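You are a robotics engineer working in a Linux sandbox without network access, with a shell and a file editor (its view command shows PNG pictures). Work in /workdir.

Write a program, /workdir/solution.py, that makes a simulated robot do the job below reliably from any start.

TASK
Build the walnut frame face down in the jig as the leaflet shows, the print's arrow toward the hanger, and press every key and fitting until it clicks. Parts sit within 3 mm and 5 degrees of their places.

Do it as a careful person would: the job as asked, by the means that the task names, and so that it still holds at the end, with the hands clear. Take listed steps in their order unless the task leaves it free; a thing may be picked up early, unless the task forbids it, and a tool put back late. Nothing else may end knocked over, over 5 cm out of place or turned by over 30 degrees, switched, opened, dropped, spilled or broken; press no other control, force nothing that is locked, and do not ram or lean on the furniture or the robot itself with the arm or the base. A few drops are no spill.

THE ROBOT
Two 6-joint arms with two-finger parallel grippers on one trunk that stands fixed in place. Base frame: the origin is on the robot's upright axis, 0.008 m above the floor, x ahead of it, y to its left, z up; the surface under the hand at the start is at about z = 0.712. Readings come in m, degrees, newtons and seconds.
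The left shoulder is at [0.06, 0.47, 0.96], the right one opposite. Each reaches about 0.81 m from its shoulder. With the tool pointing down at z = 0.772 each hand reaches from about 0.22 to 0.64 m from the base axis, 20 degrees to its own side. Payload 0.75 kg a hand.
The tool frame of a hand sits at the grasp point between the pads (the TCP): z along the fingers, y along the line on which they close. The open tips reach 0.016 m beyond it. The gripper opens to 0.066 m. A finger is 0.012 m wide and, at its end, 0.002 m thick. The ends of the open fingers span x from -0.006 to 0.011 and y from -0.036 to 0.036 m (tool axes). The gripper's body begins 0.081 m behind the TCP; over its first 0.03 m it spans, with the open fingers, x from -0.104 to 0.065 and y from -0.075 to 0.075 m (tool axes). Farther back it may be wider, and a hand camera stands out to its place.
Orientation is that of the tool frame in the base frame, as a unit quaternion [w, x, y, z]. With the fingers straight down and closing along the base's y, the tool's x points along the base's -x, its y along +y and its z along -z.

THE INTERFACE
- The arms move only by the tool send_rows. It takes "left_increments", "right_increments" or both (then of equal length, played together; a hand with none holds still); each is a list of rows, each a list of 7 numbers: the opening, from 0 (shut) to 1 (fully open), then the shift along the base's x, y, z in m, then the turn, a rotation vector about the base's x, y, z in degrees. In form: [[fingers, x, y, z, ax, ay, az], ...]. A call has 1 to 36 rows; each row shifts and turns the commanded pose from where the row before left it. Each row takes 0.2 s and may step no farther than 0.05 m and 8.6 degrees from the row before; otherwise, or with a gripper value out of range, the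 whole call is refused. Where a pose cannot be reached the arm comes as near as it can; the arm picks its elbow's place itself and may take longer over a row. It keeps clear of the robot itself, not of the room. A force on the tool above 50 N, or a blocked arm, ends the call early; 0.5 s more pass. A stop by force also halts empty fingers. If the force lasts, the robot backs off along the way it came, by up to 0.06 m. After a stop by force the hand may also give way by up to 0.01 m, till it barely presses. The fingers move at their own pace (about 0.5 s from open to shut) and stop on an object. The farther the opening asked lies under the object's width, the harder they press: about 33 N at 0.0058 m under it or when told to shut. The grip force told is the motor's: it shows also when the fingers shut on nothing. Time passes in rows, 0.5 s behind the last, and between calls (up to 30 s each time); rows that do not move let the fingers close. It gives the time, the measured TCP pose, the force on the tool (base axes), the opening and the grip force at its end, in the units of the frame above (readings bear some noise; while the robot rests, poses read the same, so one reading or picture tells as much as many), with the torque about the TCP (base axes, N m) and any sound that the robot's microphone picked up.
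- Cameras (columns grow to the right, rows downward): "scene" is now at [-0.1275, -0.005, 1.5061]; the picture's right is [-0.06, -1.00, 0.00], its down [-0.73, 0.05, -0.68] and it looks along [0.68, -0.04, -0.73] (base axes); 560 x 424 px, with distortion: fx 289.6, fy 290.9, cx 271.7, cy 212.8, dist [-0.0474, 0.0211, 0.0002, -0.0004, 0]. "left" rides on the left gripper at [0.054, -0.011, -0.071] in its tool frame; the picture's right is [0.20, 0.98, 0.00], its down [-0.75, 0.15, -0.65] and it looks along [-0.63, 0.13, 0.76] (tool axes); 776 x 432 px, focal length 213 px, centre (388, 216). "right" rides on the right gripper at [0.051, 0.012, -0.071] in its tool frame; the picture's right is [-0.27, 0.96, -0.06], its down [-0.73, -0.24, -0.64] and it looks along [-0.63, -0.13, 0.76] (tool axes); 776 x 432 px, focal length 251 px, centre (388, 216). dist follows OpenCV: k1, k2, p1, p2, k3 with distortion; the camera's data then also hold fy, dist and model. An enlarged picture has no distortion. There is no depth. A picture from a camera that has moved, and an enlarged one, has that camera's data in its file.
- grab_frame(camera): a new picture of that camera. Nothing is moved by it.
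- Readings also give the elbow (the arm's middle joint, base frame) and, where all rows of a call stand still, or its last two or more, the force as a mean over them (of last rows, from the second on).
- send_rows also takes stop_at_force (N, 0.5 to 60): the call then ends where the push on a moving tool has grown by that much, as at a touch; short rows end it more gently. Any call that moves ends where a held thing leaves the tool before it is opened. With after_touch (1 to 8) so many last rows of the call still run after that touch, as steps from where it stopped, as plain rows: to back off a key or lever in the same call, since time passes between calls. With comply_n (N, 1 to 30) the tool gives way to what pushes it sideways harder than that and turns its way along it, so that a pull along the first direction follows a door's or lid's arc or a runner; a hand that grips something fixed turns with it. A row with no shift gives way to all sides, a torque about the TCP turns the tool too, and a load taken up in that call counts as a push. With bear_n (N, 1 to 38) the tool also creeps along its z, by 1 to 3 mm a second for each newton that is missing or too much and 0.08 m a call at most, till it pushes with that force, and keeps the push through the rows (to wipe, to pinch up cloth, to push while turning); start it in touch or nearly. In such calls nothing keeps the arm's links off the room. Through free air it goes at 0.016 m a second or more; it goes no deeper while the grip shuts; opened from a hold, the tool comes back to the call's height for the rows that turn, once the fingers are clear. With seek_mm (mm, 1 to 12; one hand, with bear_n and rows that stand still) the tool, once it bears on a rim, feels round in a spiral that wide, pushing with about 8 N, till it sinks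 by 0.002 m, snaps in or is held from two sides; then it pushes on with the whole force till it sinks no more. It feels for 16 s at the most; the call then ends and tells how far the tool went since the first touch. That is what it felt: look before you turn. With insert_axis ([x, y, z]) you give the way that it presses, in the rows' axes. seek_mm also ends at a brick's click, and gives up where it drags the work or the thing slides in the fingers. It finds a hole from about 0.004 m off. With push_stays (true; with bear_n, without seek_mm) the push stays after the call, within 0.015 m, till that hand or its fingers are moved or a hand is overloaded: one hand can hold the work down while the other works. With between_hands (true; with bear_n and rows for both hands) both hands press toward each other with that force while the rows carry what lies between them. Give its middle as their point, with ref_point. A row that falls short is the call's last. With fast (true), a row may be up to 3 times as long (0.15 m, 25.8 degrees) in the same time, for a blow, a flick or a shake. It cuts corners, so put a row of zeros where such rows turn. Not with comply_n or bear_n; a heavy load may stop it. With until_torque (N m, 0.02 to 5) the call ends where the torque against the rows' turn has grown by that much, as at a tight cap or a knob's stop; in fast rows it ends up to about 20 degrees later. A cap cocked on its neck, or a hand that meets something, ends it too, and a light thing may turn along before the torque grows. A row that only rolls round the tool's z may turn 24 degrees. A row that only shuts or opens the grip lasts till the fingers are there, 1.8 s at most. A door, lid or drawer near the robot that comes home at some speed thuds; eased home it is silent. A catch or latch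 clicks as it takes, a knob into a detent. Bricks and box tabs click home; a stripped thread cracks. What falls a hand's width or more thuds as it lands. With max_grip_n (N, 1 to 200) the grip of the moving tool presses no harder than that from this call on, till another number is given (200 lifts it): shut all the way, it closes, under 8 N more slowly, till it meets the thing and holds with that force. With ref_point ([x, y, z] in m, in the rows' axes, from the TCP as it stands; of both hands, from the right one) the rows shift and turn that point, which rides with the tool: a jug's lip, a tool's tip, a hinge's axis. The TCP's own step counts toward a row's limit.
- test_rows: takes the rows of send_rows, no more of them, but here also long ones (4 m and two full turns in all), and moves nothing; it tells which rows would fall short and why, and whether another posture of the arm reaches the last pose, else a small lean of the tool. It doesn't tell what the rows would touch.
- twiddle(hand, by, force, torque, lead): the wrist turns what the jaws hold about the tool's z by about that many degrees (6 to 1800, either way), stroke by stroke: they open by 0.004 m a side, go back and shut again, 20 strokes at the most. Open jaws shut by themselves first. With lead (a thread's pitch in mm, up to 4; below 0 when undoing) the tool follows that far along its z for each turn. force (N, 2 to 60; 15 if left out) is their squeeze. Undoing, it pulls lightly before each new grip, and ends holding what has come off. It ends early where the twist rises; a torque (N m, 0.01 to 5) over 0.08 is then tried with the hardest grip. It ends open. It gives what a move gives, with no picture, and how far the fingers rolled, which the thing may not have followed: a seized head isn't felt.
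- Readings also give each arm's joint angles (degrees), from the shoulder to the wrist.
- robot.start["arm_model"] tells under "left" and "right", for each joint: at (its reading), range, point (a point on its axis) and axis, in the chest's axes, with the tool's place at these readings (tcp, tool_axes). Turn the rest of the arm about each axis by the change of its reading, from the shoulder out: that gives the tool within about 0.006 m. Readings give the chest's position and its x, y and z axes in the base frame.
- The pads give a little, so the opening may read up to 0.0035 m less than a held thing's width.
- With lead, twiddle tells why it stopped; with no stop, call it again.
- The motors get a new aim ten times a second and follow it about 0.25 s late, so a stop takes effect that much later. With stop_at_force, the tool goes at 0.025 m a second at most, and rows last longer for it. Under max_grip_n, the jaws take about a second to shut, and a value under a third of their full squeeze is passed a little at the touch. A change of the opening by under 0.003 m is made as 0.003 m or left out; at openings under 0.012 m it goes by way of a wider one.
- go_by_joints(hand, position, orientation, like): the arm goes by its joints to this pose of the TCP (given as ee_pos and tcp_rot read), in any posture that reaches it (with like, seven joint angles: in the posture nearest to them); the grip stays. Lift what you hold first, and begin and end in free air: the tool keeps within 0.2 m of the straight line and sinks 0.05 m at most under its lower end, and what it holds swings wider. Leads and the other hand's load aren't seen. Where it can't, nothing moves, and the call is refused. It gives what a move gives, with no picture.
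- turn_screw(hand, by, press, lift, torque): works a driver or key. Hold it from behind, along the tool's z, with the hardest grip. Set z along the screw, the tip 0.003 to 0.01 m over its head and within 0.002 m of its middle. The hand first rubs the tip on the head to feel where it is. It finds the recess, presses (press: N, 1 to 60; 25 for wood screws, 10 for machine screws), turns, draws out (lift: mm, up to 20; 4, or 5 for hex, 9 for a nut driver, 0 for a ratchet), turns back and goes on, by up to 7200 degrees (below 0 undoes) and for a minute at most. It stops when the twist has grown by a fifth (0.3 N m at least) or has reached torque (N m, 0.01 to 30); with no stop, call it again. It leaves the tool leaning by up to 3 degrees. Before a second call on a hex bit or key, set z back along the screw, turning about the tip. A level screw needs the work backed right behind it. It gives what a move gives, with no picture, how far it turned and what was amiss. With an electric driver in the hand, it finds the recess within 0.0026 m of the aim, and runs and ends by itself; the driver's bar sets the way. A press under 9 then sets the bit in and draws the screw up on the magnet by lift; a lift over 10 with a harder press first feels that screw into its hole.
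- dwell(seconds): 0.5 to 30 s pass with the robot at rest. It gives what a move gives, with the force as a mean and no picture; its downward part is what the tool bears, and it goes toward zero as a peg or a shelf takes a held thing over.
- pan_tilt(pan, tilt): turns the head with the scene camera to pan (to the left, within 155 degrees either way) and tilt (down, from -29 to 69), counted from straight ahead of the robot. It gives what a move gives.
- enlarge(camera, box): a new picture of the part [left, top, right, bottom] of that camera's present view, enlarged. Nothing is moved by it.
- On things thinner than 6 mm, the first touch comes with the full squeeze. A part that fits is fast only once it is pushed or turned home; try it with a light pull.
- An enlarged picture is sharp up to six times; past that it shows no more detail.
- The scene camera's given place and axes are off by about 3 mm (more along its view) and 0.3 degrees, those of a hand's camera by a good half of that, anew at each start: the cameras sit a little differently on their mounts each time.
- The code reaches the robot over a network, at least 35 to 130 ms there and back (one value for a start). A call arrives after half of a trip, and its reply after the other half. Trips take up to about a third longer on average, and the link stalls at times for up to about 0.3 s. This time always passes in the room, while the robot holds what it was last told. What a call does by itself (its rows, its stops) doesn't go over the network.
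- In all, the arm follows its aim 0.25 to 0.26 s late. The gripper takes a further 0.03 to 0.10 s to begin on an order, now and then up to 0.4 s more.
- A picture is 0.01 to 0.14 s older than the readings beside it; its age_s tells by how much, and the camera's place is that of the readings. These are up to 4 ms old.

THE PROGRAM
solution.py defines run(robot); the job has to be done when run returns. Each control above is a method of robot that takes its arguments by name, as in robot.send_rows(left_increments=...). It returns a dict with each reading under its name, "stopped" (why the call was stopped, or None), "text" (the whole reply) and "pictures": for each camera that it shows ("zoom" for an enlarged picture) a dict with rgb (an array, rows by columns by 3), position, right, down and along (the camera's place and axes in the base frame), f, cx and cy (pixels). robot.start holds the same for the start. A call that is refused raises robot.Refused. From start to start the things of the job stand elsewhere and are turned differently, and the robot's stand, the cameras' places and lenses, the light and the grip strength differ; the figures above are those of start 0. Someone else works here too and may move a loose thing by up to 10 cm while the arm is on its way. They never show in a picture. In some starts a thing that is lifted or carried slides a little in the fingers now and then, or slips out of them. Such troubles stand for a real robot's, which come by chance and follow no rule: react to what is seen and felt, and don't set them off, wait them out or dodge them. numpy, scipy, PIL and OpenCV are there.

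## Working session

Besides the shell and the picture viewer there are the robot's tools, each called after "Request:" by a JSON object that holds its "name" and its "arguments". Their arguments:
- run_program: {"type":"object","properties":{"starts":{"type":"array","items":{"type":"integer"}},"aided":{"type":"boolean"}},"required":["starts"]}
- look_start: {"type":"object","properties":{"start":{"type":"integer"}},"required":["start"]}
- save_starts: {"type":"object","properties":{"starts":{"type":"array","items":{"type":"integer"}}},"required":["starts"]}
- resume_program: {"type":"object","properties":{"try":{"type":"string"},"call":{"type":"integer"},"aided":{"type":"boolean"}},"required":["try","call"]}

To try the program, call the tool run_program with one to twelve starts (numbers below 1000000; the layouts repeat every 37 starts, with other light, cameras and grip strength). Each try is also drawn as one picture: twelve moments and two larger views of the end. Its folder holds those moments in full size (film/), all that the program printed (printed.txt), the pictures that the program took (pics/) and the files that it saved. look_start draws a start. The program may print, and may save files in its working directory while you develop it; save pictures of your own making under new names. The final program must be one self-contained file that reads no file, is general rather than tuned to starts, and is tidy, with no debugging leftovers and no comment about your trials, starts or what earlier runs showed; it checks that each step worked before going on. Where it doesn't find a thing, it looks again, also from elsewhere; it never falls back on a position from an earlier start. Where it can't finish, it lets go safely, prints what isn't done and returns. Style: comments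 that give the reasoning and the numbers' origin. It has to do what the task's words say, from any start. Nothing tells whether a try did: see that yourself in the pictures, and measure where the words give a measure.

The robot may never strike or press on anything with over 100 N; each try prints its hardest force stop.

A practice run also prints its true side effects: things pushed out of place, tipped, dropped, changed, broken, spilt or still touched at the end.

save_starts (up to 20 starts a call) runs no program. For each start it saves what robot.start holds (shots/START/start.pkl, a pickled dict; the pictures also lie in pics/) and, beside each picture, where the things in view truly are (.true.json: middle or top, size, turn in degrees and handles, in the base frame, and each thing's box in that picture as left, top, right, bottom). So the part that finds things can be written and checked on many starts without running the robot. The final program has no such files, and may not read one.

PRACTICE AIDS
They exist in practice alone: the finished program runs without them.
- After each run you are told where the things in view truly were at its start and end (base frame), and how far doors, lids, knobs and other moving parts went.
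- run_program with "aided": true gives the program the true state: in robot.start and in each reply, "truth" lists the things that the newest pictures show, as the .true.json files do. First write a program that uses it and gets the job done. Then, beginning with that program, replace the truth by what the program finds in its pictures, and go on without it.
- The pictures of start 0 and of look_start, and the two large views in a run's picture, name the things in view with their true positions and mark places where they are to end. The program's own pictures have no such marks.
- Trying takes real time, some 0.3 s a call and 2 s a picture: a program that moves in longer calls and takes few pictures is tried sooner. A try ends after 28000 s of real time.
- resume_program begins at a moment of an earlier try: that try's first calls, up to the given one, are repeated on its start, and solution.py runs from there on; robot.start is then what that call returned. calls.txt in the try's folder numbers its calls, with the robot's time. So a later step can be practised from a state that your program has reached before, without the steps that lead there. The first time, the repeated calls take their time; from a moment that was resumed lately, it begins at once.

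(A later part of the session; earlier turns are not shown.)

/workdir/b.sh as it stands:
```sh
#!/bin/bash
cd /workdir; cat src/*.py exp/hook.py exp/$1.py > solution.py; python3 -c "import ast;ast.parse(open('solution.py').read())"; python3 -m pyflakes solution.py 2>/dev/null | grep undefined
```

```bash
cd /workdir/exp; sleep 240; cat /tmp/s1.out /tmp/s2.out | wc -l; cat /tmp/s1.out /tmp/s2.out | grep -v "\[\] 0 " | cut -c1-240 | tail -n +3 | grep -v "^3[012]"; pkill -f g11.py; (OMP_NUM_THREADS=1 OPENBLAS_NUM_THREADS=1 nohup python3 g3.py > /tmp/g3.out 2>&1 &); cat ../src/70_calibration.py
```

```text
698
2240 ok L12 key [115, 191] [595, 58] drawn 2 gaps [30, 30, 30, 19] r0.68 ['l4', 'r0'] ['the left arm has no clear way'] 1 6s
2261 FAIL L19 key [166, -296] [730, -301] drawn 1 gaps [30, 17, 14, 30] r0.69 [] ['no hand can bring the key to its place'] 2 7s
2265 ok L26 key [-214, -328] [201, -246] drawn 3 gaps [30, 30, 30, 30] r0.26 ['r2', 'r7', 'r11', 'l0'] ['the right arm has no clear way'] 2 15s


# ---------------------------------------------------------------------------------------------
# Calibration. The motors' readings are off by degrees, so each arm first looks at the jig from
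# several postures; the errors that explain these pictures are then built into its chain.
# ---------------------------------------------------------------------------------------------

# Short of the jig's middle and above it (m); the tool's lean, roll and sway (degrees); the opening (m).
# The first ones keep well away, since the hand may still be 5 cm from where it is read.
POSTURES = [(0.06, 0.2, 5, 0, 0, 0.066), (0.1, 0.18, 10, -60, 0, 0.05), (0.22, 0.1, 5, 100, 0, 0.066),
            (0.03, 0.08, 20, 75, 20, 0.025), (-0.02, 0.09, 30, 150, 0, 0.04), (0.08, 0.06, 5, 0, 0, 0.03),
            (0.03, 0.08, 20, -75, -20, 0.025), (0, 0.1, 25, -140, 0, 0.05), (0.2, 0.07, 0, -100, 0, 0.066)]
# How far each error of Chain.bent is expected to go.
LEEWAY = np.r_[np.radians([3, 1, 1, 4, 4, 4]), [12 * MM] * 3, [0.5 * DEG] * 3, [0.7 * MM] * 2, [0.5 * MM] * 3, [0.25 * DEG] * 3]


class Sighting:
    """One picture of the jig, and the tool's pose that it gives."""

    def __init__(self, arm):
        self.arm, self.q, self.view, self.fingers = arm, arm.joints, arm.look(), arm.riders()[0]

    def match(self, search=False):
        bench, view = self.arm.bench, self.view
        view.T, view.mount = self.arm.chain.tool(self.q), self.arm.mount
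        bodies = bench.bodies + [self.fingers]
        if search:
            aim_camera(view, bodies, [bench.jig] + bench.of("long", "short"), 60, (-7, -3.5, 0, 3.5, 7), (0.92, 1, 1.08))
        free = spread(15, 15, 4, 4)
        share, count = fit([view], bodies, [bench.jig], [([view], free)], (12, 8, 5, 3) if search else (8, 4, 3))[bench.jig]
        self.good = share > 0.68 and count > 100
        # On top of the picture's own doubt, the gears' backlash leaves 0.6 mm and 0.15 degrees.
        doubt = free @ np.linalg.inv(fit.information) @ free + spread(0.6, 0.6, 0.15, 0.15) ** 2
        self.weight = np.linalg.cholesky(np.linalg.inv(doubt)).T
        return self.good

    def scaled(self, factor):
        return shift((factor - 1) * (self.view.camera[:3, 3] - self.arm.bench.jig.T[:3, 3])) @ self.view.T


class Calibration:
    def __init__(self, bench, arms):
        self.bench, self.arms, self.sightings = bench, arms, []
        self.first_scale, self.errors = bench.scale, np.zeros((2, 20))

    def run(self):
        for arm in self.arms:
            for posture in POSTURES:
                self.sight(arm, *posture)
            arm.park()
            self.seat_camera(arm)
        for _ in range(2):
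            for sighting in self.sightings:
                sighting.match()
            self.solve()
        for arm in self.arms:
            if sum(s.good for s in self.sightings if s.arm is arm) < 5:
                raise Trouble(f"the {arm.side} camera did not show the jig often enough")

    def sight(self, arm, short, height, lean, roll, sway, opening):
        middle = self.bench.jig.T[:3, 3]
        out = unit((middle - arm.shoulder) * (1, 1, 0))
        short = min(short, (middle - arm.shoulder) @ out - 0.3)
        T = arm.within_reach(pose(tool_axes(math.atan2(out[1], out[0]) / DEG, lean, roll, sway), middle - short * out + height * EZ))
        while arm.room(arm.reach(T)) < 0.028:
            T = arm.within_reach(shift(0.02 * EZ) @ T)
        trusted = sum(s.good for s in self.sightings if s.arm is arm)
        if trusted < 2 and height < 0.15:
            T = arm.within_reach(shift(0.12 * EZ) @ T)
        arm.travel(T, opening)
        sighting = Sighting(arm)
        self.sightings.append(sighting)
        if (trusted > 2 and sighting.match()) or sighting.match(search=True):
            self.solve()

    def seat_camera(self, arm):
        """The fingers show where the camera truly sits on the hand."""
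        offsets = []
        for s in self.sightings:
            if s.arm is arm:
                probe = Body("fingers", s.fingers.shape, np.eye(4), arm.side)
                if fit([s.view], [probe], [probe], [([probe], spread(2, 2))], (12, 6, 3))[probe][0] > 0.5:
                    offsets.append(probe.T[:3, 3])
        if not offsets:
            raise Trouble(f"the {arm.side} camera did not show the fingers")
        arm.mount = shift(-np.median(offsets, 0)) @ arm.mount

    def solve(self):
        """Both arms' errors and the kit's scale, which the arms' known lengths give."""
        good = [s for s in self.sightings if s.good]

        def misfit(x):
            chains = {arm: arm.nominal.bent(e * LEEWAY) for arm, e in zip(self.arms, x[1:].reshape(2, 20))}
            factor = (1 + 0.015 * x[0]) * self.first_scale / self.bench.scale
            misses = np.array([s.weight @ difference(s.scaled(factor), chains[s.arm].tool(s.q)) for s in good])
            return np.r_[(misses / (1 + (norm(misses)[:, None] / 5) ** 2) ** 0.25).ravel(), x]     # wild ones count less

        x = least_squares(misfit, np.r_[(self.bench.scale / self.first_scale - 1) / 0.015, self.errors.ravel()],
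                          diff_step=None, ftol=1e-4, max_nfev=15).x
        factor = (1 + 0.015 * x[0]) * self.first_scale / self.bench.scale
        for s in self.sightings:
            s.view.T = s.scaled(factor)
        self.bench.rescale(factor)
        self.errors = x[1:].reshape(2, 20)
        for arm, errors in zip(self.arms, self.errors):
            arm.chain = arm.nominal.bent(errors * LEEWAY)
```

```bash
cd /workdir; sleep 400; head -1 /tmp/g3.out | cut -c1-1100; ./b.sh e15; python3 -c "import ast;ast.parse(open('solution.py').read())"; pgrep -f g3.py | wc -l
```

```text
3
```

```bash
cd /workdir; for i in $(seq 55); do pgrep -f "python3 g3.py" >/dev/null || break; sleep 10; done; head -1 /tmp/g3.out | cut -c1-1200
```

```text
(no output)
```

```bash
cd /workdir; ps aux --sort=-%cpu | head -5 | cut -c1-160; cat /tmp/g3.out | head -1 | cut -c1-1200
```

```text
USER       PID %CPU %MEM    VSZ   RSS TTY      STAT START   TIME COMMAND
```

```bash
cd /workdir; for i in $(seq 55); do [ -s /tmp/g3.out ] && break; sleep 10; done; head -1 /tmp/g3.out | cut -c1-1200
```

```text
[(0, 'button-1'), (1, 'key-1'), (3, 'button-1'), (5, 'button-1'), (12, 'key-1'), (17, 'button-1'), (18, 'key-1'), (20, 'key-1 button-2'), (21, 'button-1'), (22, 'key-1 button-1'), (23, 'button-1'), (37, 'button-1'), (38, 'key-1'), (40, 'button-1'), (45, 'buffer-1'), (49, 'key-1'), (54, 'button-1'), (55, 'key-1'), (57, 'key-1 button-2'), (58, 'button-1'), (59, 'key-1 button-1'), (60, 'button-1'), (74, 'button-1'), (75, 'key-1'), (82, 'buffer-1'), (94, 'key-1 button-2'), (95, 'button-1'), (96, 'key-1 button-1'), (97, 'button-1'), (111, 'button-1'), (129, 'key-1'), (131, 'key-1 button-2'), (132, 'button-1'), (133, 'key-1 button-1'), (149, 'key-1'), (156, 'buffer-1'), (166, 'key-1'), (168, 'key-1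 button-2'), (169, 'button-1'), (170, 'key-1 button-1')]
```

Request:
{"name": "run_program", "arguments": {"starts": [148,150,151,152,153,155,158,159,160,162,164,165], "aided": true}}

```text
start 148: the program ran to its end; ended at 1444 s after 820 calls; force stops 0; side effects: none; picture: runs/040_start148/film.png
truly, at the start (base frame, m): long moulding middle [0.472, 0.16, 0.728], turned 2.0 degrees; short moulding middle [0.569, 0.224, 0.728], turned -165.0 degrees; long moulding middle [0.466, 0.415, 0.728], turned 16.0 degrees; short moulding middle [0.572, 0.328, 0.728], turned -9.0 degrees; acrylic pane middle [0.489, -0.319, 0.787], turned -88.0 degrees; window mount middle [0.531, -0.318, 0.788], turned -88.0 degrees; red pickup print middle [0.573, -0.316, 0.788], turned -88.0 degrees; studded backing board middle [0.612, -0.315, 0.788], turned -88.0 degrees; retaining button middle [0.438, 0.278, 0.718], turned 17.0 degrees; dovetail key middle [0.386, -0.384, 0.719], turned 7.0 degrees; retaining button middle [0.324, 0.009, 0.718], turned 7.0 degrees; dovetail key middle [0.396, -0.436, 0.719], turned -156.0 degrees; dovetail key middle [0.455, -0.428, 0.719], turned 60.0 degrees; retaining button middle [0.306, 0.068, 0.718], turned 114.0 degrees; sawtooth hanger middle [0.333, -0.232, 0.717], turned 124.0 degrees; wall buffer middle [0.306, 0.159, 0.719], turned -14.0 degrees
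truly, at the end (base frame, m): long moulding middle [0.406, -0.022, 0.747], turned -88.0 degrees; short moulding middle [0.481, 0.086, 0.747], turned -178.0 degrees; long moulding middle [0.563, -0.017, 0.747], turned 92.0 degrees; short moulding middle [0.488, -0.124, 0.747], turned 2.0 degrees; acrylic pane middle [0.483, -0.019, 0.744], turned -88.0 degrees; studded backing board middle [0.484, -0.02, 0.757], turned -88.0 degrees; dovetail key middle [0.562, 0.091, 0.749], turned -89.0 degrees; retaining button middle [0.481, 0.084, 0.762], turned 128.0 degrees; dovetail key middle [0.399, 0.086, 0.749], turned 2.0 degrees; retaining button middle [0.408, -0.022, 0.762], turned 11.0 degrees; dovetail key middle [0.406, -0.13, 0.749], turned 92.0 degrees; retaining button middle [0.488, -0.122, 0.762], turned 110.0 degrees; dovetail key middle [0.569, -0.124, 0.749], turned 2.0 degrees; retaining button middle [0.561, -0.017, 0.762], turned 117.0 degrees; sawtooth hanger middle [0.515, -0.019, 0.761], turned -89.0 degrees; wall buffer middle [0.449, -0.084, 0.763], turned 17.0 degrees
truly, parts that move: mailer right inner wall turns from 90 (shut) to 0 (open) degrees: -0 at the start, -0 to -0 on the way, -0 at the end

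start 150: the program ran to its end; ended at 1189 s after 722 calls; force stops 0; side effects: none; picture: runs/040_start150/film.png
truly, at the start (base frame, m): long moulding middle [0.445, 0.288, 0.745], turned 7.0 degrees; short moulding middle [0.454, 0.341, 0.745], turned -177.0 degrees; long moulding middle [0.318, 0.415, 0.745], turned -177.0 degrees; short moulding middle [0.39, 0.506, 0.745], turned 16.0 degrees; acrylic pane middle [0.502, -0.206, 0.798], turned -83.0 degrees; window mount middle [0.54, -0.201, 0.798], turned -83.0 degrees; red pickup print middle [0.577, -0.196, 0.798], turned -83.0 degrees; studded backing board middle [0.612, -0.192, 0.798], turned -83.0 degrees; dovetail key middle [0.288, 0.071, 0.736], turned -168.0 degrees; retaining button middle [0.307, 0.31, 0.735], turned 68.0 degrees; dovetail key middle [0.275, -0.087, 0.736], turned -160.0 degrees; retaining button middle [0.589, -0.059, 0.735], turned -36.0 degrees; dovetail key middle [0.423, -0.341, 0.736], turned -101.0 degrees; retaining button middle [0.343, -0.019, 0.735], turned -7.0 degrees; dovetail key middle [0.281, 0.166, 0.736], turned -105.0 degrees; retaining button middle [0.386, -0.24, 0.735], turned 112.0 degrees
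truly, at the end (base frame, m): long moulding middle [0.395, 0.084, 0.762], turned -83.0 degrees; short moulding middle [0.453, 0.186, 0.762], turned -173.0 degrees; long moulding middle [0.535, 0.101, 0.762], turned 97.0 degrees; short moulding middle [0.476, -0.002, 0.762], turned 7.0 degrees; studded backing board middle [0.465, 0.091, 0.771], turned -83.0 degrees; dovetail key middle [0.38, 0.18, 0.763], turned 7.0 degrees; retaining button middle [0.454, 0.184, 0.775], turned -105.0 degrees; dovetail key middle [0.549, 0.004, 0.763], turned -172.0 degrees; retaining button middle [0.396, 0.084, 0.775], turned -28.0 degrees; dovetail key middle [0.403, -0.013, 0.763], turned 97.0 degrees; retaining button middle [0.533, 0.1, 0.775], turned -28.0 degrees; dovetail key middle [0.526, 0.197, 0.763], turned -83.0 degrees; retaining button middle [0.476, 0.0, 0.775], turned 166.0 degrees; sawtooth hanger middle [0.493, 0.095, 0.774], turned -84.0 degrees; wall buffer middle [0.439, 0.031, 0.776], turned -26.0 degrees; wall buffer middle [0.426, 0.144, 0.776], turned -4.0 degrees

start 151: the program ran to its end; ended at 1502 s after 831 calls; force stops 0; side effects: none; picture: runs/040_start151/film.png
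truly, at the start (base frame, m): long moulding middle [0.52, 0.273, 0.733], turned -176.0 degrees; short moulding middle [0.519, 0.132, 0.733], turned -166.0 degrees; long moulding middle [0.438, 0.363, 0.733], turned -2.0 degrees; short moulding middle [0.426, 0.205, 0.733], turned 167.0 degrees; acrylic pane middle [0.444, -0.355, 0.789], turned -95.0 degrees; window mount middle [0.484, -0.359, 0.789], turned -95.0 degrees; red pickup print middle [0.524, -0.363, 0.789], turned -95.0 degrees; studded backing board middle [0.561, -0.366, 0.789], turned -95.0 degrees; dovetail key middle [0.331, -0.032, 0.724], turned -120.0 degrees; retaining button middle [0.366, -0.227, 0.723], turned -159.0 degrees; dovetail key middle [0.327, -0.352, 0.724], turned -50.0 degrees; retaining button middle [0.332, 0.307, 0.723], turned 120.0 degrees; retaining button middle [0.247, -0.428, 0.723], turned 59.0 degrees; dovetail key middle [0.293, -0.04, 0.724], turned -124.0 degrees; retaining button middle [0.698, -0.367, 0.723], turned 14.0 degrees; sawtooth hanger middle [0.322, 0.153, 0.722], turned -8.0 degrees
truly, at the end (base frame, m): long moulding middle [0.4, -0.05, 0.751], turned -95.0 degrees; short moulding middle [0.484, 0.042, 0.751], turned 175.0 degrees; long moulding middle [0.548, -0.064, 0.751], turned 85.0 degrees; short moulding middle [0.465, -0.156, 0.751], turned -5.0 degrees; studded backing board middle [0.474, -0.058, 0.76], turned -96.0 degrees; dovetail key middle [0.407, 0.052, 0.752], turned 173.0 degrees; retaining button middle [0.402, -0.051, 0.765], turned 105.0 degrees; dovetail key middle [0.541, -0.166, 0.752], turned -5.0 degrees; retaining button middle [0.483, 0.04, 0.765], turned -125.0 degrees; dovetail key middle [0.388, -0.152,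 0.752], turned -94.0 degrees; retaining button middle [0.465, -0.154, 0.765], turned -177.0 degrees; dovetail key middle [0.561, 0.038, 0.752], turned -96.0 degrees; retaining button middle [0.546, -0.063, 0.765], turned -17.0 degrees; sawtooth hanger middle [0.504, -0.061, 0.764], turned -96.0 degrees; wall buffer middle [0.446, 0.005, 0.765], turned 102.0 degrees; wall buffer middle [0.434, -0.114, 0.765], turned -144.0 degrees

start 152: the program ran to its end; ended at 1440 s after 795 calls; force stops 0; side effects: none; picture: runs/040_start152/film.png
truly, at the start (base frame, m): long moulding middle [0.522, 0.123, 0.738], turned -4.0 degrees; short moulding middle [0.476, 0.297, 0.738], turned -25.0 degrees; long moulding middle [0.4, 0.412, 0.738], turned 19.0 degrees; short moulding middle [0.531, 0.212, 0.738], turned -175.0 degrees; acrylic pane middle [0.507, -0.36, 0.793], turned -89.0 degrees; window mount middle [0.546, -0.36, 0.793], turned -89.0 degrees; red pickup print middle [0.586, -0.359, 0.793], turned -89.0 degrees; studded backing board middle [0.622, -0.359, 0.793], turned -89.0 degrees; dovetail key middle [0.463, -0.424, 0.729], turned -153.0 degrees; retaining button middle [0.337, -0.339, 0.728], turned -161.0 degrees; dovetail key middle [0.397, -0.406, 0.729], turned 91.0 degrees; retaining button middle [0.357, -0.168, 0.728], turned 75.0 degrees; dovetail key middle [0.335, 0.183, 0.729], turned -98.0 degrees; retaining button middle [0.321, 0.078, 0.728], turned 146.0 degrees; dovetail key middle [0.398, -0.222, 0.729], turned 160.0 degrees; retaining button middle [0.394, -0.475, 0.728], turned 114.0 degrees
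truly, at the end (base frame, m): long moulding middle [0.43, -0.061, 0.756], turned -89.0 degrees; short moulding middle [0.505, -0.158, 0.756], turned 1.0 degrees; long moulding middle [0.577, -0.059, 0.756], turned 91.0 degrees; short moulding middle [0.503, 0.038, 0.756], turned -179.0 degrees; red pickup print middle [0.504, -0.06, 0.759], turned 91.0 degrees; studded backing board middle [0.503, -0.062, 0.765], turned -89.0 degrees; dovetail key middle [0.429, -0.162, 0.757], turned 93.0 degrees; retaining button middle [0.432, -0.061, 0.77], turned 38.0 degrees; dovetail key middle [0.581, -0.16, 0.757], turned 1.0 degrees; retaining button middle [0.575, -0.059, 0.77], turned 123.0 degrees; dovetail key middle [0.579, 0.042, 0.757], turned 93.0 degrees; retaining button middle [0.503, 0.036, 0.77], turned 108.0 degrees; dovetail key middle [0.427, 0.04, 0.757], turned -179.0 degrees; retaining button middle [0.505, -0.156, 0.77], turned -65.0 degrees; sawtooth hanger middle [0.533, -0.061, 0.769], turned -89.0 degrees; wall buffer middle [0.47, -0.121, 0.77], turned -114.0 degrees
truly, parts that move: mailer right front ear turns from 90 (shut) to 0 (open) degrees: -0 at the start, -0 to -0 on the way, -0 at the end

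start 153: the program ran to its end; ended at 1281 s after 753 calls; force stops 0; side effects: none; picture: runs/040_start153/film.png
truly, at the start (base frame, m): long moulding middle [0.42, 0.232, 0.737], turned -3.0 degrees; short moulding middle [0.527, 0.476, 0.737], turned -85.0 degrees; long moulding middle [0.427, 0.331, 0.737], turned 1.0 degrees; short moulding middle [0.37, 0.403, 0.737], turned 177.0 degrees; acrylic pane middle [0.497, -0.239, 0.79], turned -89.0 degrees; window mount middle [0.534, -0.238, 0.79], turned -89.0 degrees; red pickup print middle [0.572, -0.237, 0.79], turned -89.0 degrees; studded backing board middle [0.606, -0.237, 0.79], turned -89.0 degrees; dovetail key middle [0.325, 0.191, 0.729], turned 83.0 degrees; retaining button middle [0.337, -0.058, 0.728], turned -148.0 degrees; dovetail key middle [0.323, 0.109, 0.729], turned -125.0 degrees; retaining button middle [0.376, -0.093, 0.728], turned -158.0 degrees; dovetail key middle [0.319, -0.181, 0.729], turned 64.0 degrees; retaining button middle [0.303, 0.001, 0.728], turned 64.0 degrees; dovetail key middle [0.396, -0.38, 0.729], turned 75.0 degrees; sawtooth hanger middle [0.303, 0.066, 0.727], turned -87.0 degrees
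truly, at the end (base frame, m): long moulding middle [0.42, 0.06, 0.754], turned -89.0 degrees; short moulding middle [0.491, -0.032, 0.754], turned 1.0 degrees; long moulding middle [0.56, 0.063, 0.754], turned 91.0 degrees; short moulding middle [0.488, 0.155, 0.754], turned -179.0 degrees; red pickup print middle [0.491, 0.062, 0.757], turned 91.0 degrees; studded backing board middle [0.49, 0.063, 0.762], turned -89.0 degrees; dovetail key middle [0.561, 0.159, 0.755], turned 93.0 degrees; retaining button middle [0.558, 0.063, 0.767], turned -102.0 degrees; dovetail key middle [0.416, 0.156, 0.755], turned 4.0 degrees; retaining button middle [0.422, 0.06, 0.767], turned -126.0 degrees; dovetail key middle [0.564, -0.034, 0.755], turned 2.0 degrees; retaining button middle [0.488, 0.153, 0.767], turned -174.0 degrees; dovetail key middle [0.419, -0.036, 0.755], turned -90.0 degrees; retaining button middle [0.491, -0.03, 0.767], turned -41.0 degrees; sawtooth hanger middle [0.518, 0.063, 0.766], turned -88.0 degrees; wall buffer middle [0.457, 0.118, 0.767], turned -163.0 degrees

start 155: the program ran to its end; ended at 1397 s after 770 calls; force stops 0; side effects: none; picture: runs/040_start155/film.png
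truly, at the start (base frame, m): long moulding middle [0.521, 0.158, 0.733], turned 2.0 degrees; short moulding middle [0.478, 0.28, 0.733], turned -2.0 degrees; long moulding middle [0.463, 0.379, 0.733], turned 42.0 degrees; short moulding middle [0.453, 0.21, 0.733], turned 179.0 degrees; acrylic pane middle [0.487, -0.363, 0.79], turned -88.0 degrees; window mount middle [0.527, -0.361, 0.79], turned -88.0 degrees; red pickup print middle [0.568, -0.359, 0.79], turned -88.0 degrees; studded backing board middle [0.605, -0.358, 0.79], turned -88.0 degrees; dovetail key middle [0.325, 0.119, 0.724], turned 118.0 degrees; retaining button middle [0.284, -0.194, 0.723], turned 100.0 degrees; dovetail key middle [0.492, -0.232, 0.724], turned -150.0 degrees; retaining button middle [0.288, 0.363, 0.723], turned -9.0 degrees; dovetail key middle [0.26, 0.002, 0.724], turned 148.0 degrees; retaining button middle [0.42, -0.466, 0.723], turned -75.0 degrees; dovetail key middle [0.356, -0.304, 0.724], turned 105.0 degrees; retaining button middle [0.386, -0.398, 0.723], turned -109.0 degrees
truly, at the end (base frame, m): long moulding middle [0.402, -0.066, 0.751], turned -88.0 degrees; short moulding middle [0.481, -0.163, 0.751], turned 2.0 degrees; long moulding middle [0.552, -0.06, 0.751], turned 92.0 degrees; short moulding middle [0.473, 0.037, 0.751], turned -178.0 degrees; window mount middle [0.478, -0.062, 0.751], turned -88.0 degrees; studded backing board middle [0.476, -0.063, 0.761], turned -88.0 degrees; dovetail key middle [0.551, 0.043, 0.753], turned 92.0 degrees; retaining button middle [0.55, -0.06, 0.766], turned -133.0 degrees; dovetail key middle [0.558, -0.163, 0.753], turned 2.0 degrees; retaining button middle [0.473, 0.035, 0.766], turned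 104.0 degrees; dovetail key middle [0.396, 0.037, 0.753], turned -178.0 degrees; retaining button middle [0.481, -0.161, 0.766], turned 85.0 degrees; dovetail key middle [0.404, -0.169, 0.753], turned -89.0 degrees; retaining button middle [0.404, -0.066, 0.766], turned 165.0 degrees; sawtooth hanger middle [0.506, -0.062, 0.765], turned -87.0 degrees; wall buffer middle [0.439, -0.004, 0.766], turned -178.0 degrees
truly, parts that move: mailer right inner wall turns from 90 (shut) to 0 (open) degrees: -0 at the start, -0 to -0 on the way, -0 at the end

start 158: the program ran to its end; ended at 1367 s after 780 calls; force stops 0; side effects: none; picture: runs/040_start158/film.png
truly, at the start (base frame, m): long moulding middle [0.647, 0.283, 0.737], turned -172.0 degrees; short moulding middle [0.412, 0.389, 0.737], turned -4.0 degrees; long moulding middle [0.461, 0.249, 0.737], turned -3.0 degrees; short moulding middle [0.365, 0.171, 0.737], turned 149.0 degrees; acrylic pane middle [0.45, -0.355, 0.789], turned -91.0 degrees; window mount middle [0.487, -0.356, 0.789], turned -91.0 degrees; red pickup print middle [0.525, -0.357, 0.789], turned -91.0 degrees; studded backing board middle [0.559, -0.358, 0.789], turned -91.0 degrees; dovetail key middle [0.277, -0.234, 0.728], turned -113.0 degrees; retaining button middle [0.366, -0.417, 0.727], turned 97.0 degrees; dovetail key middle [0.285, 0.044, 0.728], turned -6.0 degrees; retaining button middle [0.38, -0.359, 0.727], turned -59.0 degrees; retaining button middle [0.301, -0.372, 0.727], turned 45.0 degrees; dovetail key middle [0.308, -0.49, 0.728], turned -19.0 degrees; retaining button middle [0.373, -0.231, 0.727], turned -151.0 degrees; sawtooth hanger middle [0.248, 0.311, 0.727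], turned 28.0 degrees
truly, at the end (base frame, m): long moulding middle [0.524, -0.057, 0.753], turned 89.0 degrees; short moulding middle [0.453, -0.148, 0.753], turned -1.0 degrees; long moulding middle [0.386, -0.054, 0.753], turned -91.0 degrees; short moulding middle [0.457, 0.037, 0.753], turned 179.0 degrees; red pickup print middle [0.456, -0.054, 0.756], turned 89.0 degrees; studded backing board middle [0.454, -0.055, 0.762], turned -91.0 degrees; dovetail key middle [0.381, -0.149, 0.754], turned 89.0 degrees; retaining button middle [0.453, -0.146, 0.767], turned -87.0 degrees; dovetail key middle [0.529, 0.038, 0.754], turned -90.0 degrees; retaining button middle [0.388, -0.054, 0.767], turned -153.0 degrees; dovetail key middle [0.385, 0.042, 0.754], turned 0.0 degrees; retaining button middle [0.523, -0.057, 0.767], turned -105.0 degrees; dovetail key middle [0.525, -0.152, 0.754], turned -2.0 degrees; retaining button middle [0.457, 0.036, 0.767], turned -91.0 degrees; sawtooth hanger middle [0.482, -0.056, 0.766], turned -91.0 degrees; wall buffer middle [0.424, 0.001, 0.767], turned -87.0 degrees

start 159: the program ran to its end; ended at 1287 s after 753 calls; force stops 0; side effects: none; picture: runs/040_start159/film.png
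truly, at the start (base frame, m): long moulding middle [0.667, 0.384, 0.732], turned -150.0 degrees; short moulding middle [0.467, 0.372, 0.732], turned 12.0 degrees; long moulding middle [0.459, 0.292, 0.732], turned 14.0 degrees; short moulding middle [0.479, 0.215, 0.732], turned -3.0 degrees; acrylic pane middle [0.455, -0.268, 0.784], turned -91.0 degrees; window mount middle [0.493, -0.269, 0.784], turned -91.0 degrees; red pickup print middle [0.531, -0.27, 0.784], turned -91.0 degrees; studded backing board middle [0.565, -0.27, 0.784], turned -91.0 degrees; dovetail key middle [0.389, -0.165, 0.723], turned 103.0 degrees; retaining button middle [0.33, -0.074, 0.722], turned 95.0 degrees; dovetail key middle [0.277, 0.011, 0.723], turned -30.0 degrees; retaining button middle [0.542, -0.135, 0.722], turned -19.0 degrees; dovetail key middle [0.305, -0.163, 0.723], turned -44.0 degrees; retaining button middle [0.316, 0.173, 0.722], turned 58.0 degrees; dovetail key middle [0.419, -0.128, 0.723], turned -138.0 degrees; retaining button middle [0.323, -0.116, 0.722], turned -103.0 degrees
truly, at the end (base frame, m): long moulding middle [0.531, 0.03, 0.749], turned 89.0 degrees; short moulding middle [0.459, -0.061, 0.749], turned -1.0 degrees; long moulding middle [0.391, 0.034, 0.749], turned -91.0 degrees; short moulding middle [0.463, 0.126, 0.749], turned 179.0 degrees; acrylic pane middle [0.461, 0.031, 0.746], turned -91.0 degrees; window mount middle [0.46, 0.033, 0.749], turned -91.0 degrees; red pickup print middle [0.46, 0.033, 0.751], turned 89.0 degrees; studded backing board middle [0.46, 0.034, 0.757], turned -91.0 degrees; dovetail key middle [0.531, -0.066, 0.75], turned 176.0 degrees; retaining button middle [0.393, 0.034, 0.762], turned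 155.0 degrees; dovetail key middle [0.391, 0.13, 0.75], turned 179.0 degrees; retaining button middle [0.459, -0.06, 0.762], turned -22.0 degrees; dovetail key middle [0.386, -0.062, 0.75], turned -89.0 degrees; retaining button middle [0.463, 0.124, 0.762], turned -122.0 degrees; dovetail key middle [0.536, 0.126, 0.75], turned 89.0 degrees; retaining button middle [0.529, 0.03, 0.762], turned -88.0 degrees

start 160: the program ran to its end; ended at 1322 s after 769 calls; force stops 0; side effects: none; picture: runs/040_start160/film.png
truly, at the start (base frame, m): long moulding middle [0.432, 0.052, 0.733], turned -5.0 degrees; short moulding middle [0.548, 0.183, 0.733], turned -9.0 degrees; long moulding middle [0.527, 0.115, 0.733], turned 175.0 degrees; short moulding middle [0.608, 0.351, 0.733], turned 161.0 degrees; acrylic pane middle [0.421, -0.405, 0.785], turned -97.0 degrees; window mount middle [0.458, -0.41, 0.785], turned -97.0 degrees; red pickup print middle [0.495, -0.414, 0.785], turned -97.0 degrees; studded backing board middle [0.529, -0.418, 0.785], turned -97.0 degrees; dovetail key middle [0.256, -0.132, 0.724], turned -5.0 degrees; retaining button middle [0.297, -0.482, 0.723], turned 127.0 degrees; dovetail key middle [0.297, 0.053, 0.724], turned -140.0 degrees; retaining button middle [0.26, -0.419, 0.723], turned -151.0 degrees; dovetail key middle [0.296, -0.326, 0.724], turned -2.0 degrees; retaining button middle [0.355, -0.245, 0.723], turned -162.0 degrees; retaining button middle [0.352, 0.327, 0.723], turned 27.0 degrees; sawtooth hanger middle [0.347, -0.346, 0.723], turned 116.0 degrees
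truly, at the end (base frame, m): long moulding middle [0.386, -0.099, 0.749], turned -97.0 degrees; short moulding middle [0.466, -0.015, 0.749], turned 173.0 degrees; long moulding middle [0.524, -0.116, 0.749], turned 83.0 degrees; short moulding middle [0.445, -0.2, 0.749], turned -7.0 degrees; window mount middle [0.455, -0.107, 0.749], turned -97.0 degrees; red pickup print middle [0.455, -0.107, 0.752], turned 83.0 degrees; studded backing board middle [0.454, -0.107, 0.758], turned -97.0 degrees; dovetail key middle [0.539, -0.021, 0.751], turned -97.0 degrees; retaining button middle [0.445, -0.198, 0.763], turned 123.0 degrees; dovetail key middle [0.395, -0.003, 0.751], turned 174.0 degrees; retaining button middle [0.523, -0.116, 0.763], turned 42.0 degrees; dovetail key middle [0.372, -0.194, 0.751], turned -97.0 degrees; retaining button middle [0.388, -0.099, 0.763], turned -158.0 degrees; dovetail key middle [0.516, -0.211, 0.751], turned -7.0 degrees; retaining button middle [0.466, -0.016, 0.763], turned 168.0 degrees; sawtooth hanger middle [0.482, -0.11, 0.762], turned -97.0 degrees
truly, parts that move: mailer right front ear turns from 90 (shut) to 0 (open) degrees: -0 at the start, -0 to -0 on the way, -0 at the end

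start 162: the program ran to its end; ended at 1569 s after 864 calls; force stops 0; side effects: none; picture: runs/040_start162/film.png
truly, at the start (base frame, m): long moulding middle [0.539, 0.213, 0.74], turned 3.0 degrees; short moulding middle [0.468, 0.354, 0.74], turned -11.0 degrees; long moulding middle [0.519, 0.283, 0.74], turned 9.0 degrees; short moulding middle [0.519, 0.407, 0.74], turned -18.0 degrees; acrylic pane middle [0.481, -0.289, 0.796], turned -93.0 degrees; window mount middle [0.522, -0.291, 0.796], turned -93.0 degrees; red pickup print middle [0.562, -0.293, 0.796], turned -93.0 degrees; studded backing board middle [0.6, -0.295, 0.797], turned -93.0 degrees; dovetail key middle [0.3, -0.149, 0.731], turned 114.0 degrees; retaining button middle [0.311, -0.394, 0.73], turned -104.0 degrees; dovetail key middle [0.408, -0.151, 0.731], turned 100.0 degrees; retaining button middle [0.411, -0.4, 0.73], turned -139.0 degrees; retaining button middle [0.36, 0.26, 0.73], turned -31.0 degrees; dovetail key middle [0.328, -0.32, 0.731], turned 17.0 degrees; retaining button middle [0.346, -0.259, 0.73], turned 158.0 degrees; sawtooth hanger middle [0.505, 0.474, 0.729], turned -2.0 degrees
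truly, at the end (base frame, m): long moulding middle [0.422, 0.014, 0.758], turned -93.0 degrees; short moulding middle [0.502, 0.111, 0.758], turned 177.0 degrees; long moulding middle [0.573, 0.007, 0.758], turned 87.0 degrees; short moulding middle [0.493, -0.09, 0.758], turned -3.0 degrees; studded backing board middle [0.497, 0.01, 0.767], turned -92.0 degrees; dovetail key middle [0.424, 0.117, 0.759], turned -4.0 degrees; retaining button middle [0.571, 0.007, 0.772], turned 134.0 degrees; dovetail key middle [0.58, 0.11, 0.759], turned 88.0 degrees; retaining button middle [0.493, -0.088, 0.772], turned 57.0 degrees; dovetail key middle [0.571, -0.097, 0.759], turned 176.0 degrees; retaining button middle [0.502, 0.109, 0.772], turned 148.0 degrees; dovetail key middle [0.415, -0.089, 0.759], turned -95.0 degrees; retaining button middle [0.424, 0.014, 0.772], turned 10.0 degrees; sawtooth hanger middle [0.528, 0.009, 0.771], turned -93.0 degrees; wall buffer middle [0.465, 0.072, 0.773], turned -9.0 degrees; wall buffer middle [0.46, -0.049, 0.773], turned 2.0 degrees

start 164: the program ran to its end; ended at 1451 s after 808 calls; force stops 0; side effects: none; picture: runs/040_start164/film.png
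truly, at the start (base frame, m): long moulding middle [0.43, 0.218, 0.739], turned -173.0 degrees; short moulding middle [0.431, 0.417, 0.739], turned 12.0 degrees; long moulding middle [0.663, 0.419, 0.739], turned -99.0 degrees; short moulding middle [0.488, 0.298, 0.739], turned -5.0 degrees; acrylic pane middle [0.517, -0.268, 0.792], turned -89.0 degrees; window mount middle [0.555, -0.268, 0.792], turned -89.0 degrees; red pickup print middle [0.593, -0.267, 0.792], turned -89.0 degrees; studded backing board middle [0.628, -0.267, 0.792], turned -89.0 degrees; retaining button middle [0.409, -0.208, 0.729], turned 7.0 degrees; dovetail key middle [0.426, -0.165, 0.73], turned 43.0 degrees; retaining button middle [0.339, -0.08, 0.729], turned 3.0 degrees; dovetail key middle [0.377, -0.297, 0.73], turned 45.0 degrees; retaining button middle [0.377, -0.185, 0.729], turned 159.0 degrees; dovetail key middle [0.31, 0.197, 0.73], turned -115.0 degrees; retaining button middle [0.316, -0.151, 0.729], turned -30.0 degrees; sawtooth hanger middle [0.363, 0.141, 0.729], turned 13.0 degrees
truly, at the end (base frame, m): long moulding middle [0.442, 0.031, 0.756], turned -89.0 degrees; short moulding middle [0.513, -0.062, 0.756], turned 1.0 degrees; long moulding middle [0.582, 0.033, 0.756], turned 91.0 degrees; short moulding middle [0.511, 0.126, 0.756], turned -179.0 degrees; red pickup print middle [0.512, 0.031, 0.759], turned 91.0 degrees; studded backing board middle [0.513, 0.032, 0.764], turned -89.0 degrees; dovetail key middle [0.584, 0.129, 0.757], turned 91.0 degrees; retaining button middle [0.513, -0.06, 0.769], turned 53.0 degrees; dovetail key middle [0.586, -0.064, 0.757], turned 0.0 degrees; retaining button middle [0.511, 0.124, 0.769], turned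 -11.0 degrees; dovetail key middle [0.44, -0.065, 0.757], turned -91.0 degrees; retaining button middle [0.444, 0.031, 0.769], turned -79.0 degrees; dovetail key middle [0.438, 0.128, 0.757], turned 1.0 degrees; retaining button middle [0.581, 0.033, 0.769], turned 16.0 degrees; sawtooth hanger middle [0.541, 0.032, 0.768], turned -90.0 degrees; wall buffer middle [0.48, 0.088, 0.769], turned -111.0 degrees

start 165: the program ran to its end; ended at 1320 s after 791 calls; force stops 0; side effects: none; picture: runs/040_start165/film.png
truly, at the start (base frame, m): long moulding middle [0.42, 0.515, 0.744], turned 1.0 degrees; short moulding middle [0.273, 0.197, 0.744], turned 82.0 degrees; long moulding middle [0.54, 0.405, 0.744], turned -173.0 degrees; short moulding middle [0.461, 0.232, 0.744], turned -3.0 degrees; acrylic pane middle [0.411, -0.233, 0.799], turned -92.0 degrees; window mount middle [0.45, -0.235, 0.799], turned -92.0 degrees; red pickup print middle [0.489, -0.236, 0.799], turned -92.0 degrees; studded backing board middle [0.525, -0.238, 0.799], turned -92.0 degrees; retaining button middle [0.293, 0.308, 0.734], turned 78.0 degrees; retaining button middle [0.245, -0.01, 0.734], turned -17.0 degrees; dovetail key middle [0.427, -0.091, 0.735], turned 1.0 degrees; retaining button middle [0.651, -0.216, 0.734], turned -148.0 degrees; retaining button middle [0.566, 0.455, 0.734], turned -50.0 degrees; sawtooth hanger middle [0.288, -0.319, 0.734], turned 0.0 degrees; wall buffer middle [0.239, -0.138, 0.735], turned -125.0 degrees; wall buffer middle [0.302, -0.095, 0.735], turned 144.0 degrees
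truly, at the end (base frame, m): long moulding middle [0.495, 0.063, 0.761], turned 88.0 degrees; short moulding middle [0.426, 0.163, 0.761], turned 178.0 degrees; long moulding middle [0.35, 0.069, 0.761], turned -92.0 degrees; short moulding middle [0.419, -0.03, 0.761], turned -2.0 degrees; studded backing board middle [0.421, 0.067, 0.77], turned -92.0 degrees; dovetail key middle [0.494, -0.036, 0.763], turned -5.0 degrees; retaining button middle [0.352, 0.069, 0.775], turned -14.0 degrees; dovetail key middle [0.351, 0.169, 0.763], turned 178.0 degrees; retaining button middle [0.493, 0.064, 0.775], turned 69.0 degrees; dovetail key middle [0.502, 0.163, 0.763], turned 87.0 degrees; retaining button middle [0.419, -0.028, 0.775], turned -177.0 degrees; dovetail key middle [0.343, -0.03, 0.763], turned 88.0 degrees; retaining button middle [0.426, 0.161, 0.775], turned 127.0 degrees; sawtooth hanger middle [0.451, 0.066, 0.774], turned -92.0 degrees; wall buffer middle [0.386, 0.01, 0.775], turned 143.0 degrees; wall buffer middle [0.39, 0.127, 0.775], turned 82.0 degrees
```

```bash
cd /workdir && grep -E "TROUBLE|LOST|MOVED|AGAIN|ALL DONE" runs/040_*/out.txt | cut -c1-200 | head -50; ls
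```

```text
runs/040_start148/out.txt:[819 1749s] ALL DONE clicks 11
runs/040_start150/out.txt:[721 1561s] ALL DONE clicks 11
runs/040_start151/out.txt:[100 362s] TROUBLE a long is no longer where it was
runs/040_start151/out.txt:[105 413s] AGAIN [(array([439.08, -97.57, 753.62]), 0.26346109757881014)]
runs/040_start151/out.txt:[121 468s] TROUBLE the right arm was stopped: stopped in row 11 (right hand): the held thing left the tool; the commanded pose is now the measured one
runs/040_start151/out.txt:[122 468s] LOST long [541.14 -79.91 842.82]
runs/040_start151/out.txt:[130 497s] AGAIN [(array([511.76, -68.25, 753.03]), 0.24676522209973117)]
runs/040_start151/out.txt:[830 1940s] ALL DONE clicks 11
runs/040_start152/out.txt:[794 1804s] ALL DONE clicks 11
runs/040_start153/out.txt:[752 1691s] ALL DONE clicks 11
runs/040_start155/out.txt:[88 347s] TROUBLE a long is no longer where it was
runs/040_start155/out.txt:[92 371s] AGAIN [(array([607.56, 142.8 , 737.05]), 0.2820863532774089)]
runs/040_start155/out.txt:[769 1763s] ALL DONE clicks 11
runs/040_start158/out.txt:[590 1274s] TROUBLE the button has shifted in the fingers
runs/040_start158/out.txt:[779 1659s] ALL DONE clicks 11
runs/040_start159/out.txt:[752 1656s] ALL DONE clicks 11
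runs/040_start160/out.txt:[768 1693s] ALL DONE clicks 11
runs/040_start162/out.txt:[77 298s] TROUBLE a moulding did not go down between the stops
runs/040_start162/out.txt:[105 411s] TROUBLE a moulding has shifted in the fingers
runs/040_start162/out.txt:[863 1895s] ALL DONE clicks 11
runs/040_start164/out.txt:[81 321s] TROUBLE a moulding lies 10 mm and 2 degrees off its place
runs/040_start164/out.txt:[93 370s] TROUBLE a long is no longer where it was
runs/040_start164/out.txt:[107 456s] AGAIN [(array([584.56,  31.36, 754.66]), 14.336830029148246)]
runs/040_start164/out.txt:[122 516s] TROUBLE a moulding has shifted in the fingers
runs/040_start164/out.txt:[807 1871s] ALL DONE clicks 11
runs/040_start165/out.txt:[173 505s] TROUBLE the fingers closed to 13 mm on the key
runs/040_start165/out.txt:[790 1762s] ALL DONE clicks 11
b.sh
dry.sh
exp
mont.py
o.sh
pics
rep
runs
shots
solution.py
src
start0
strip.py
v
```

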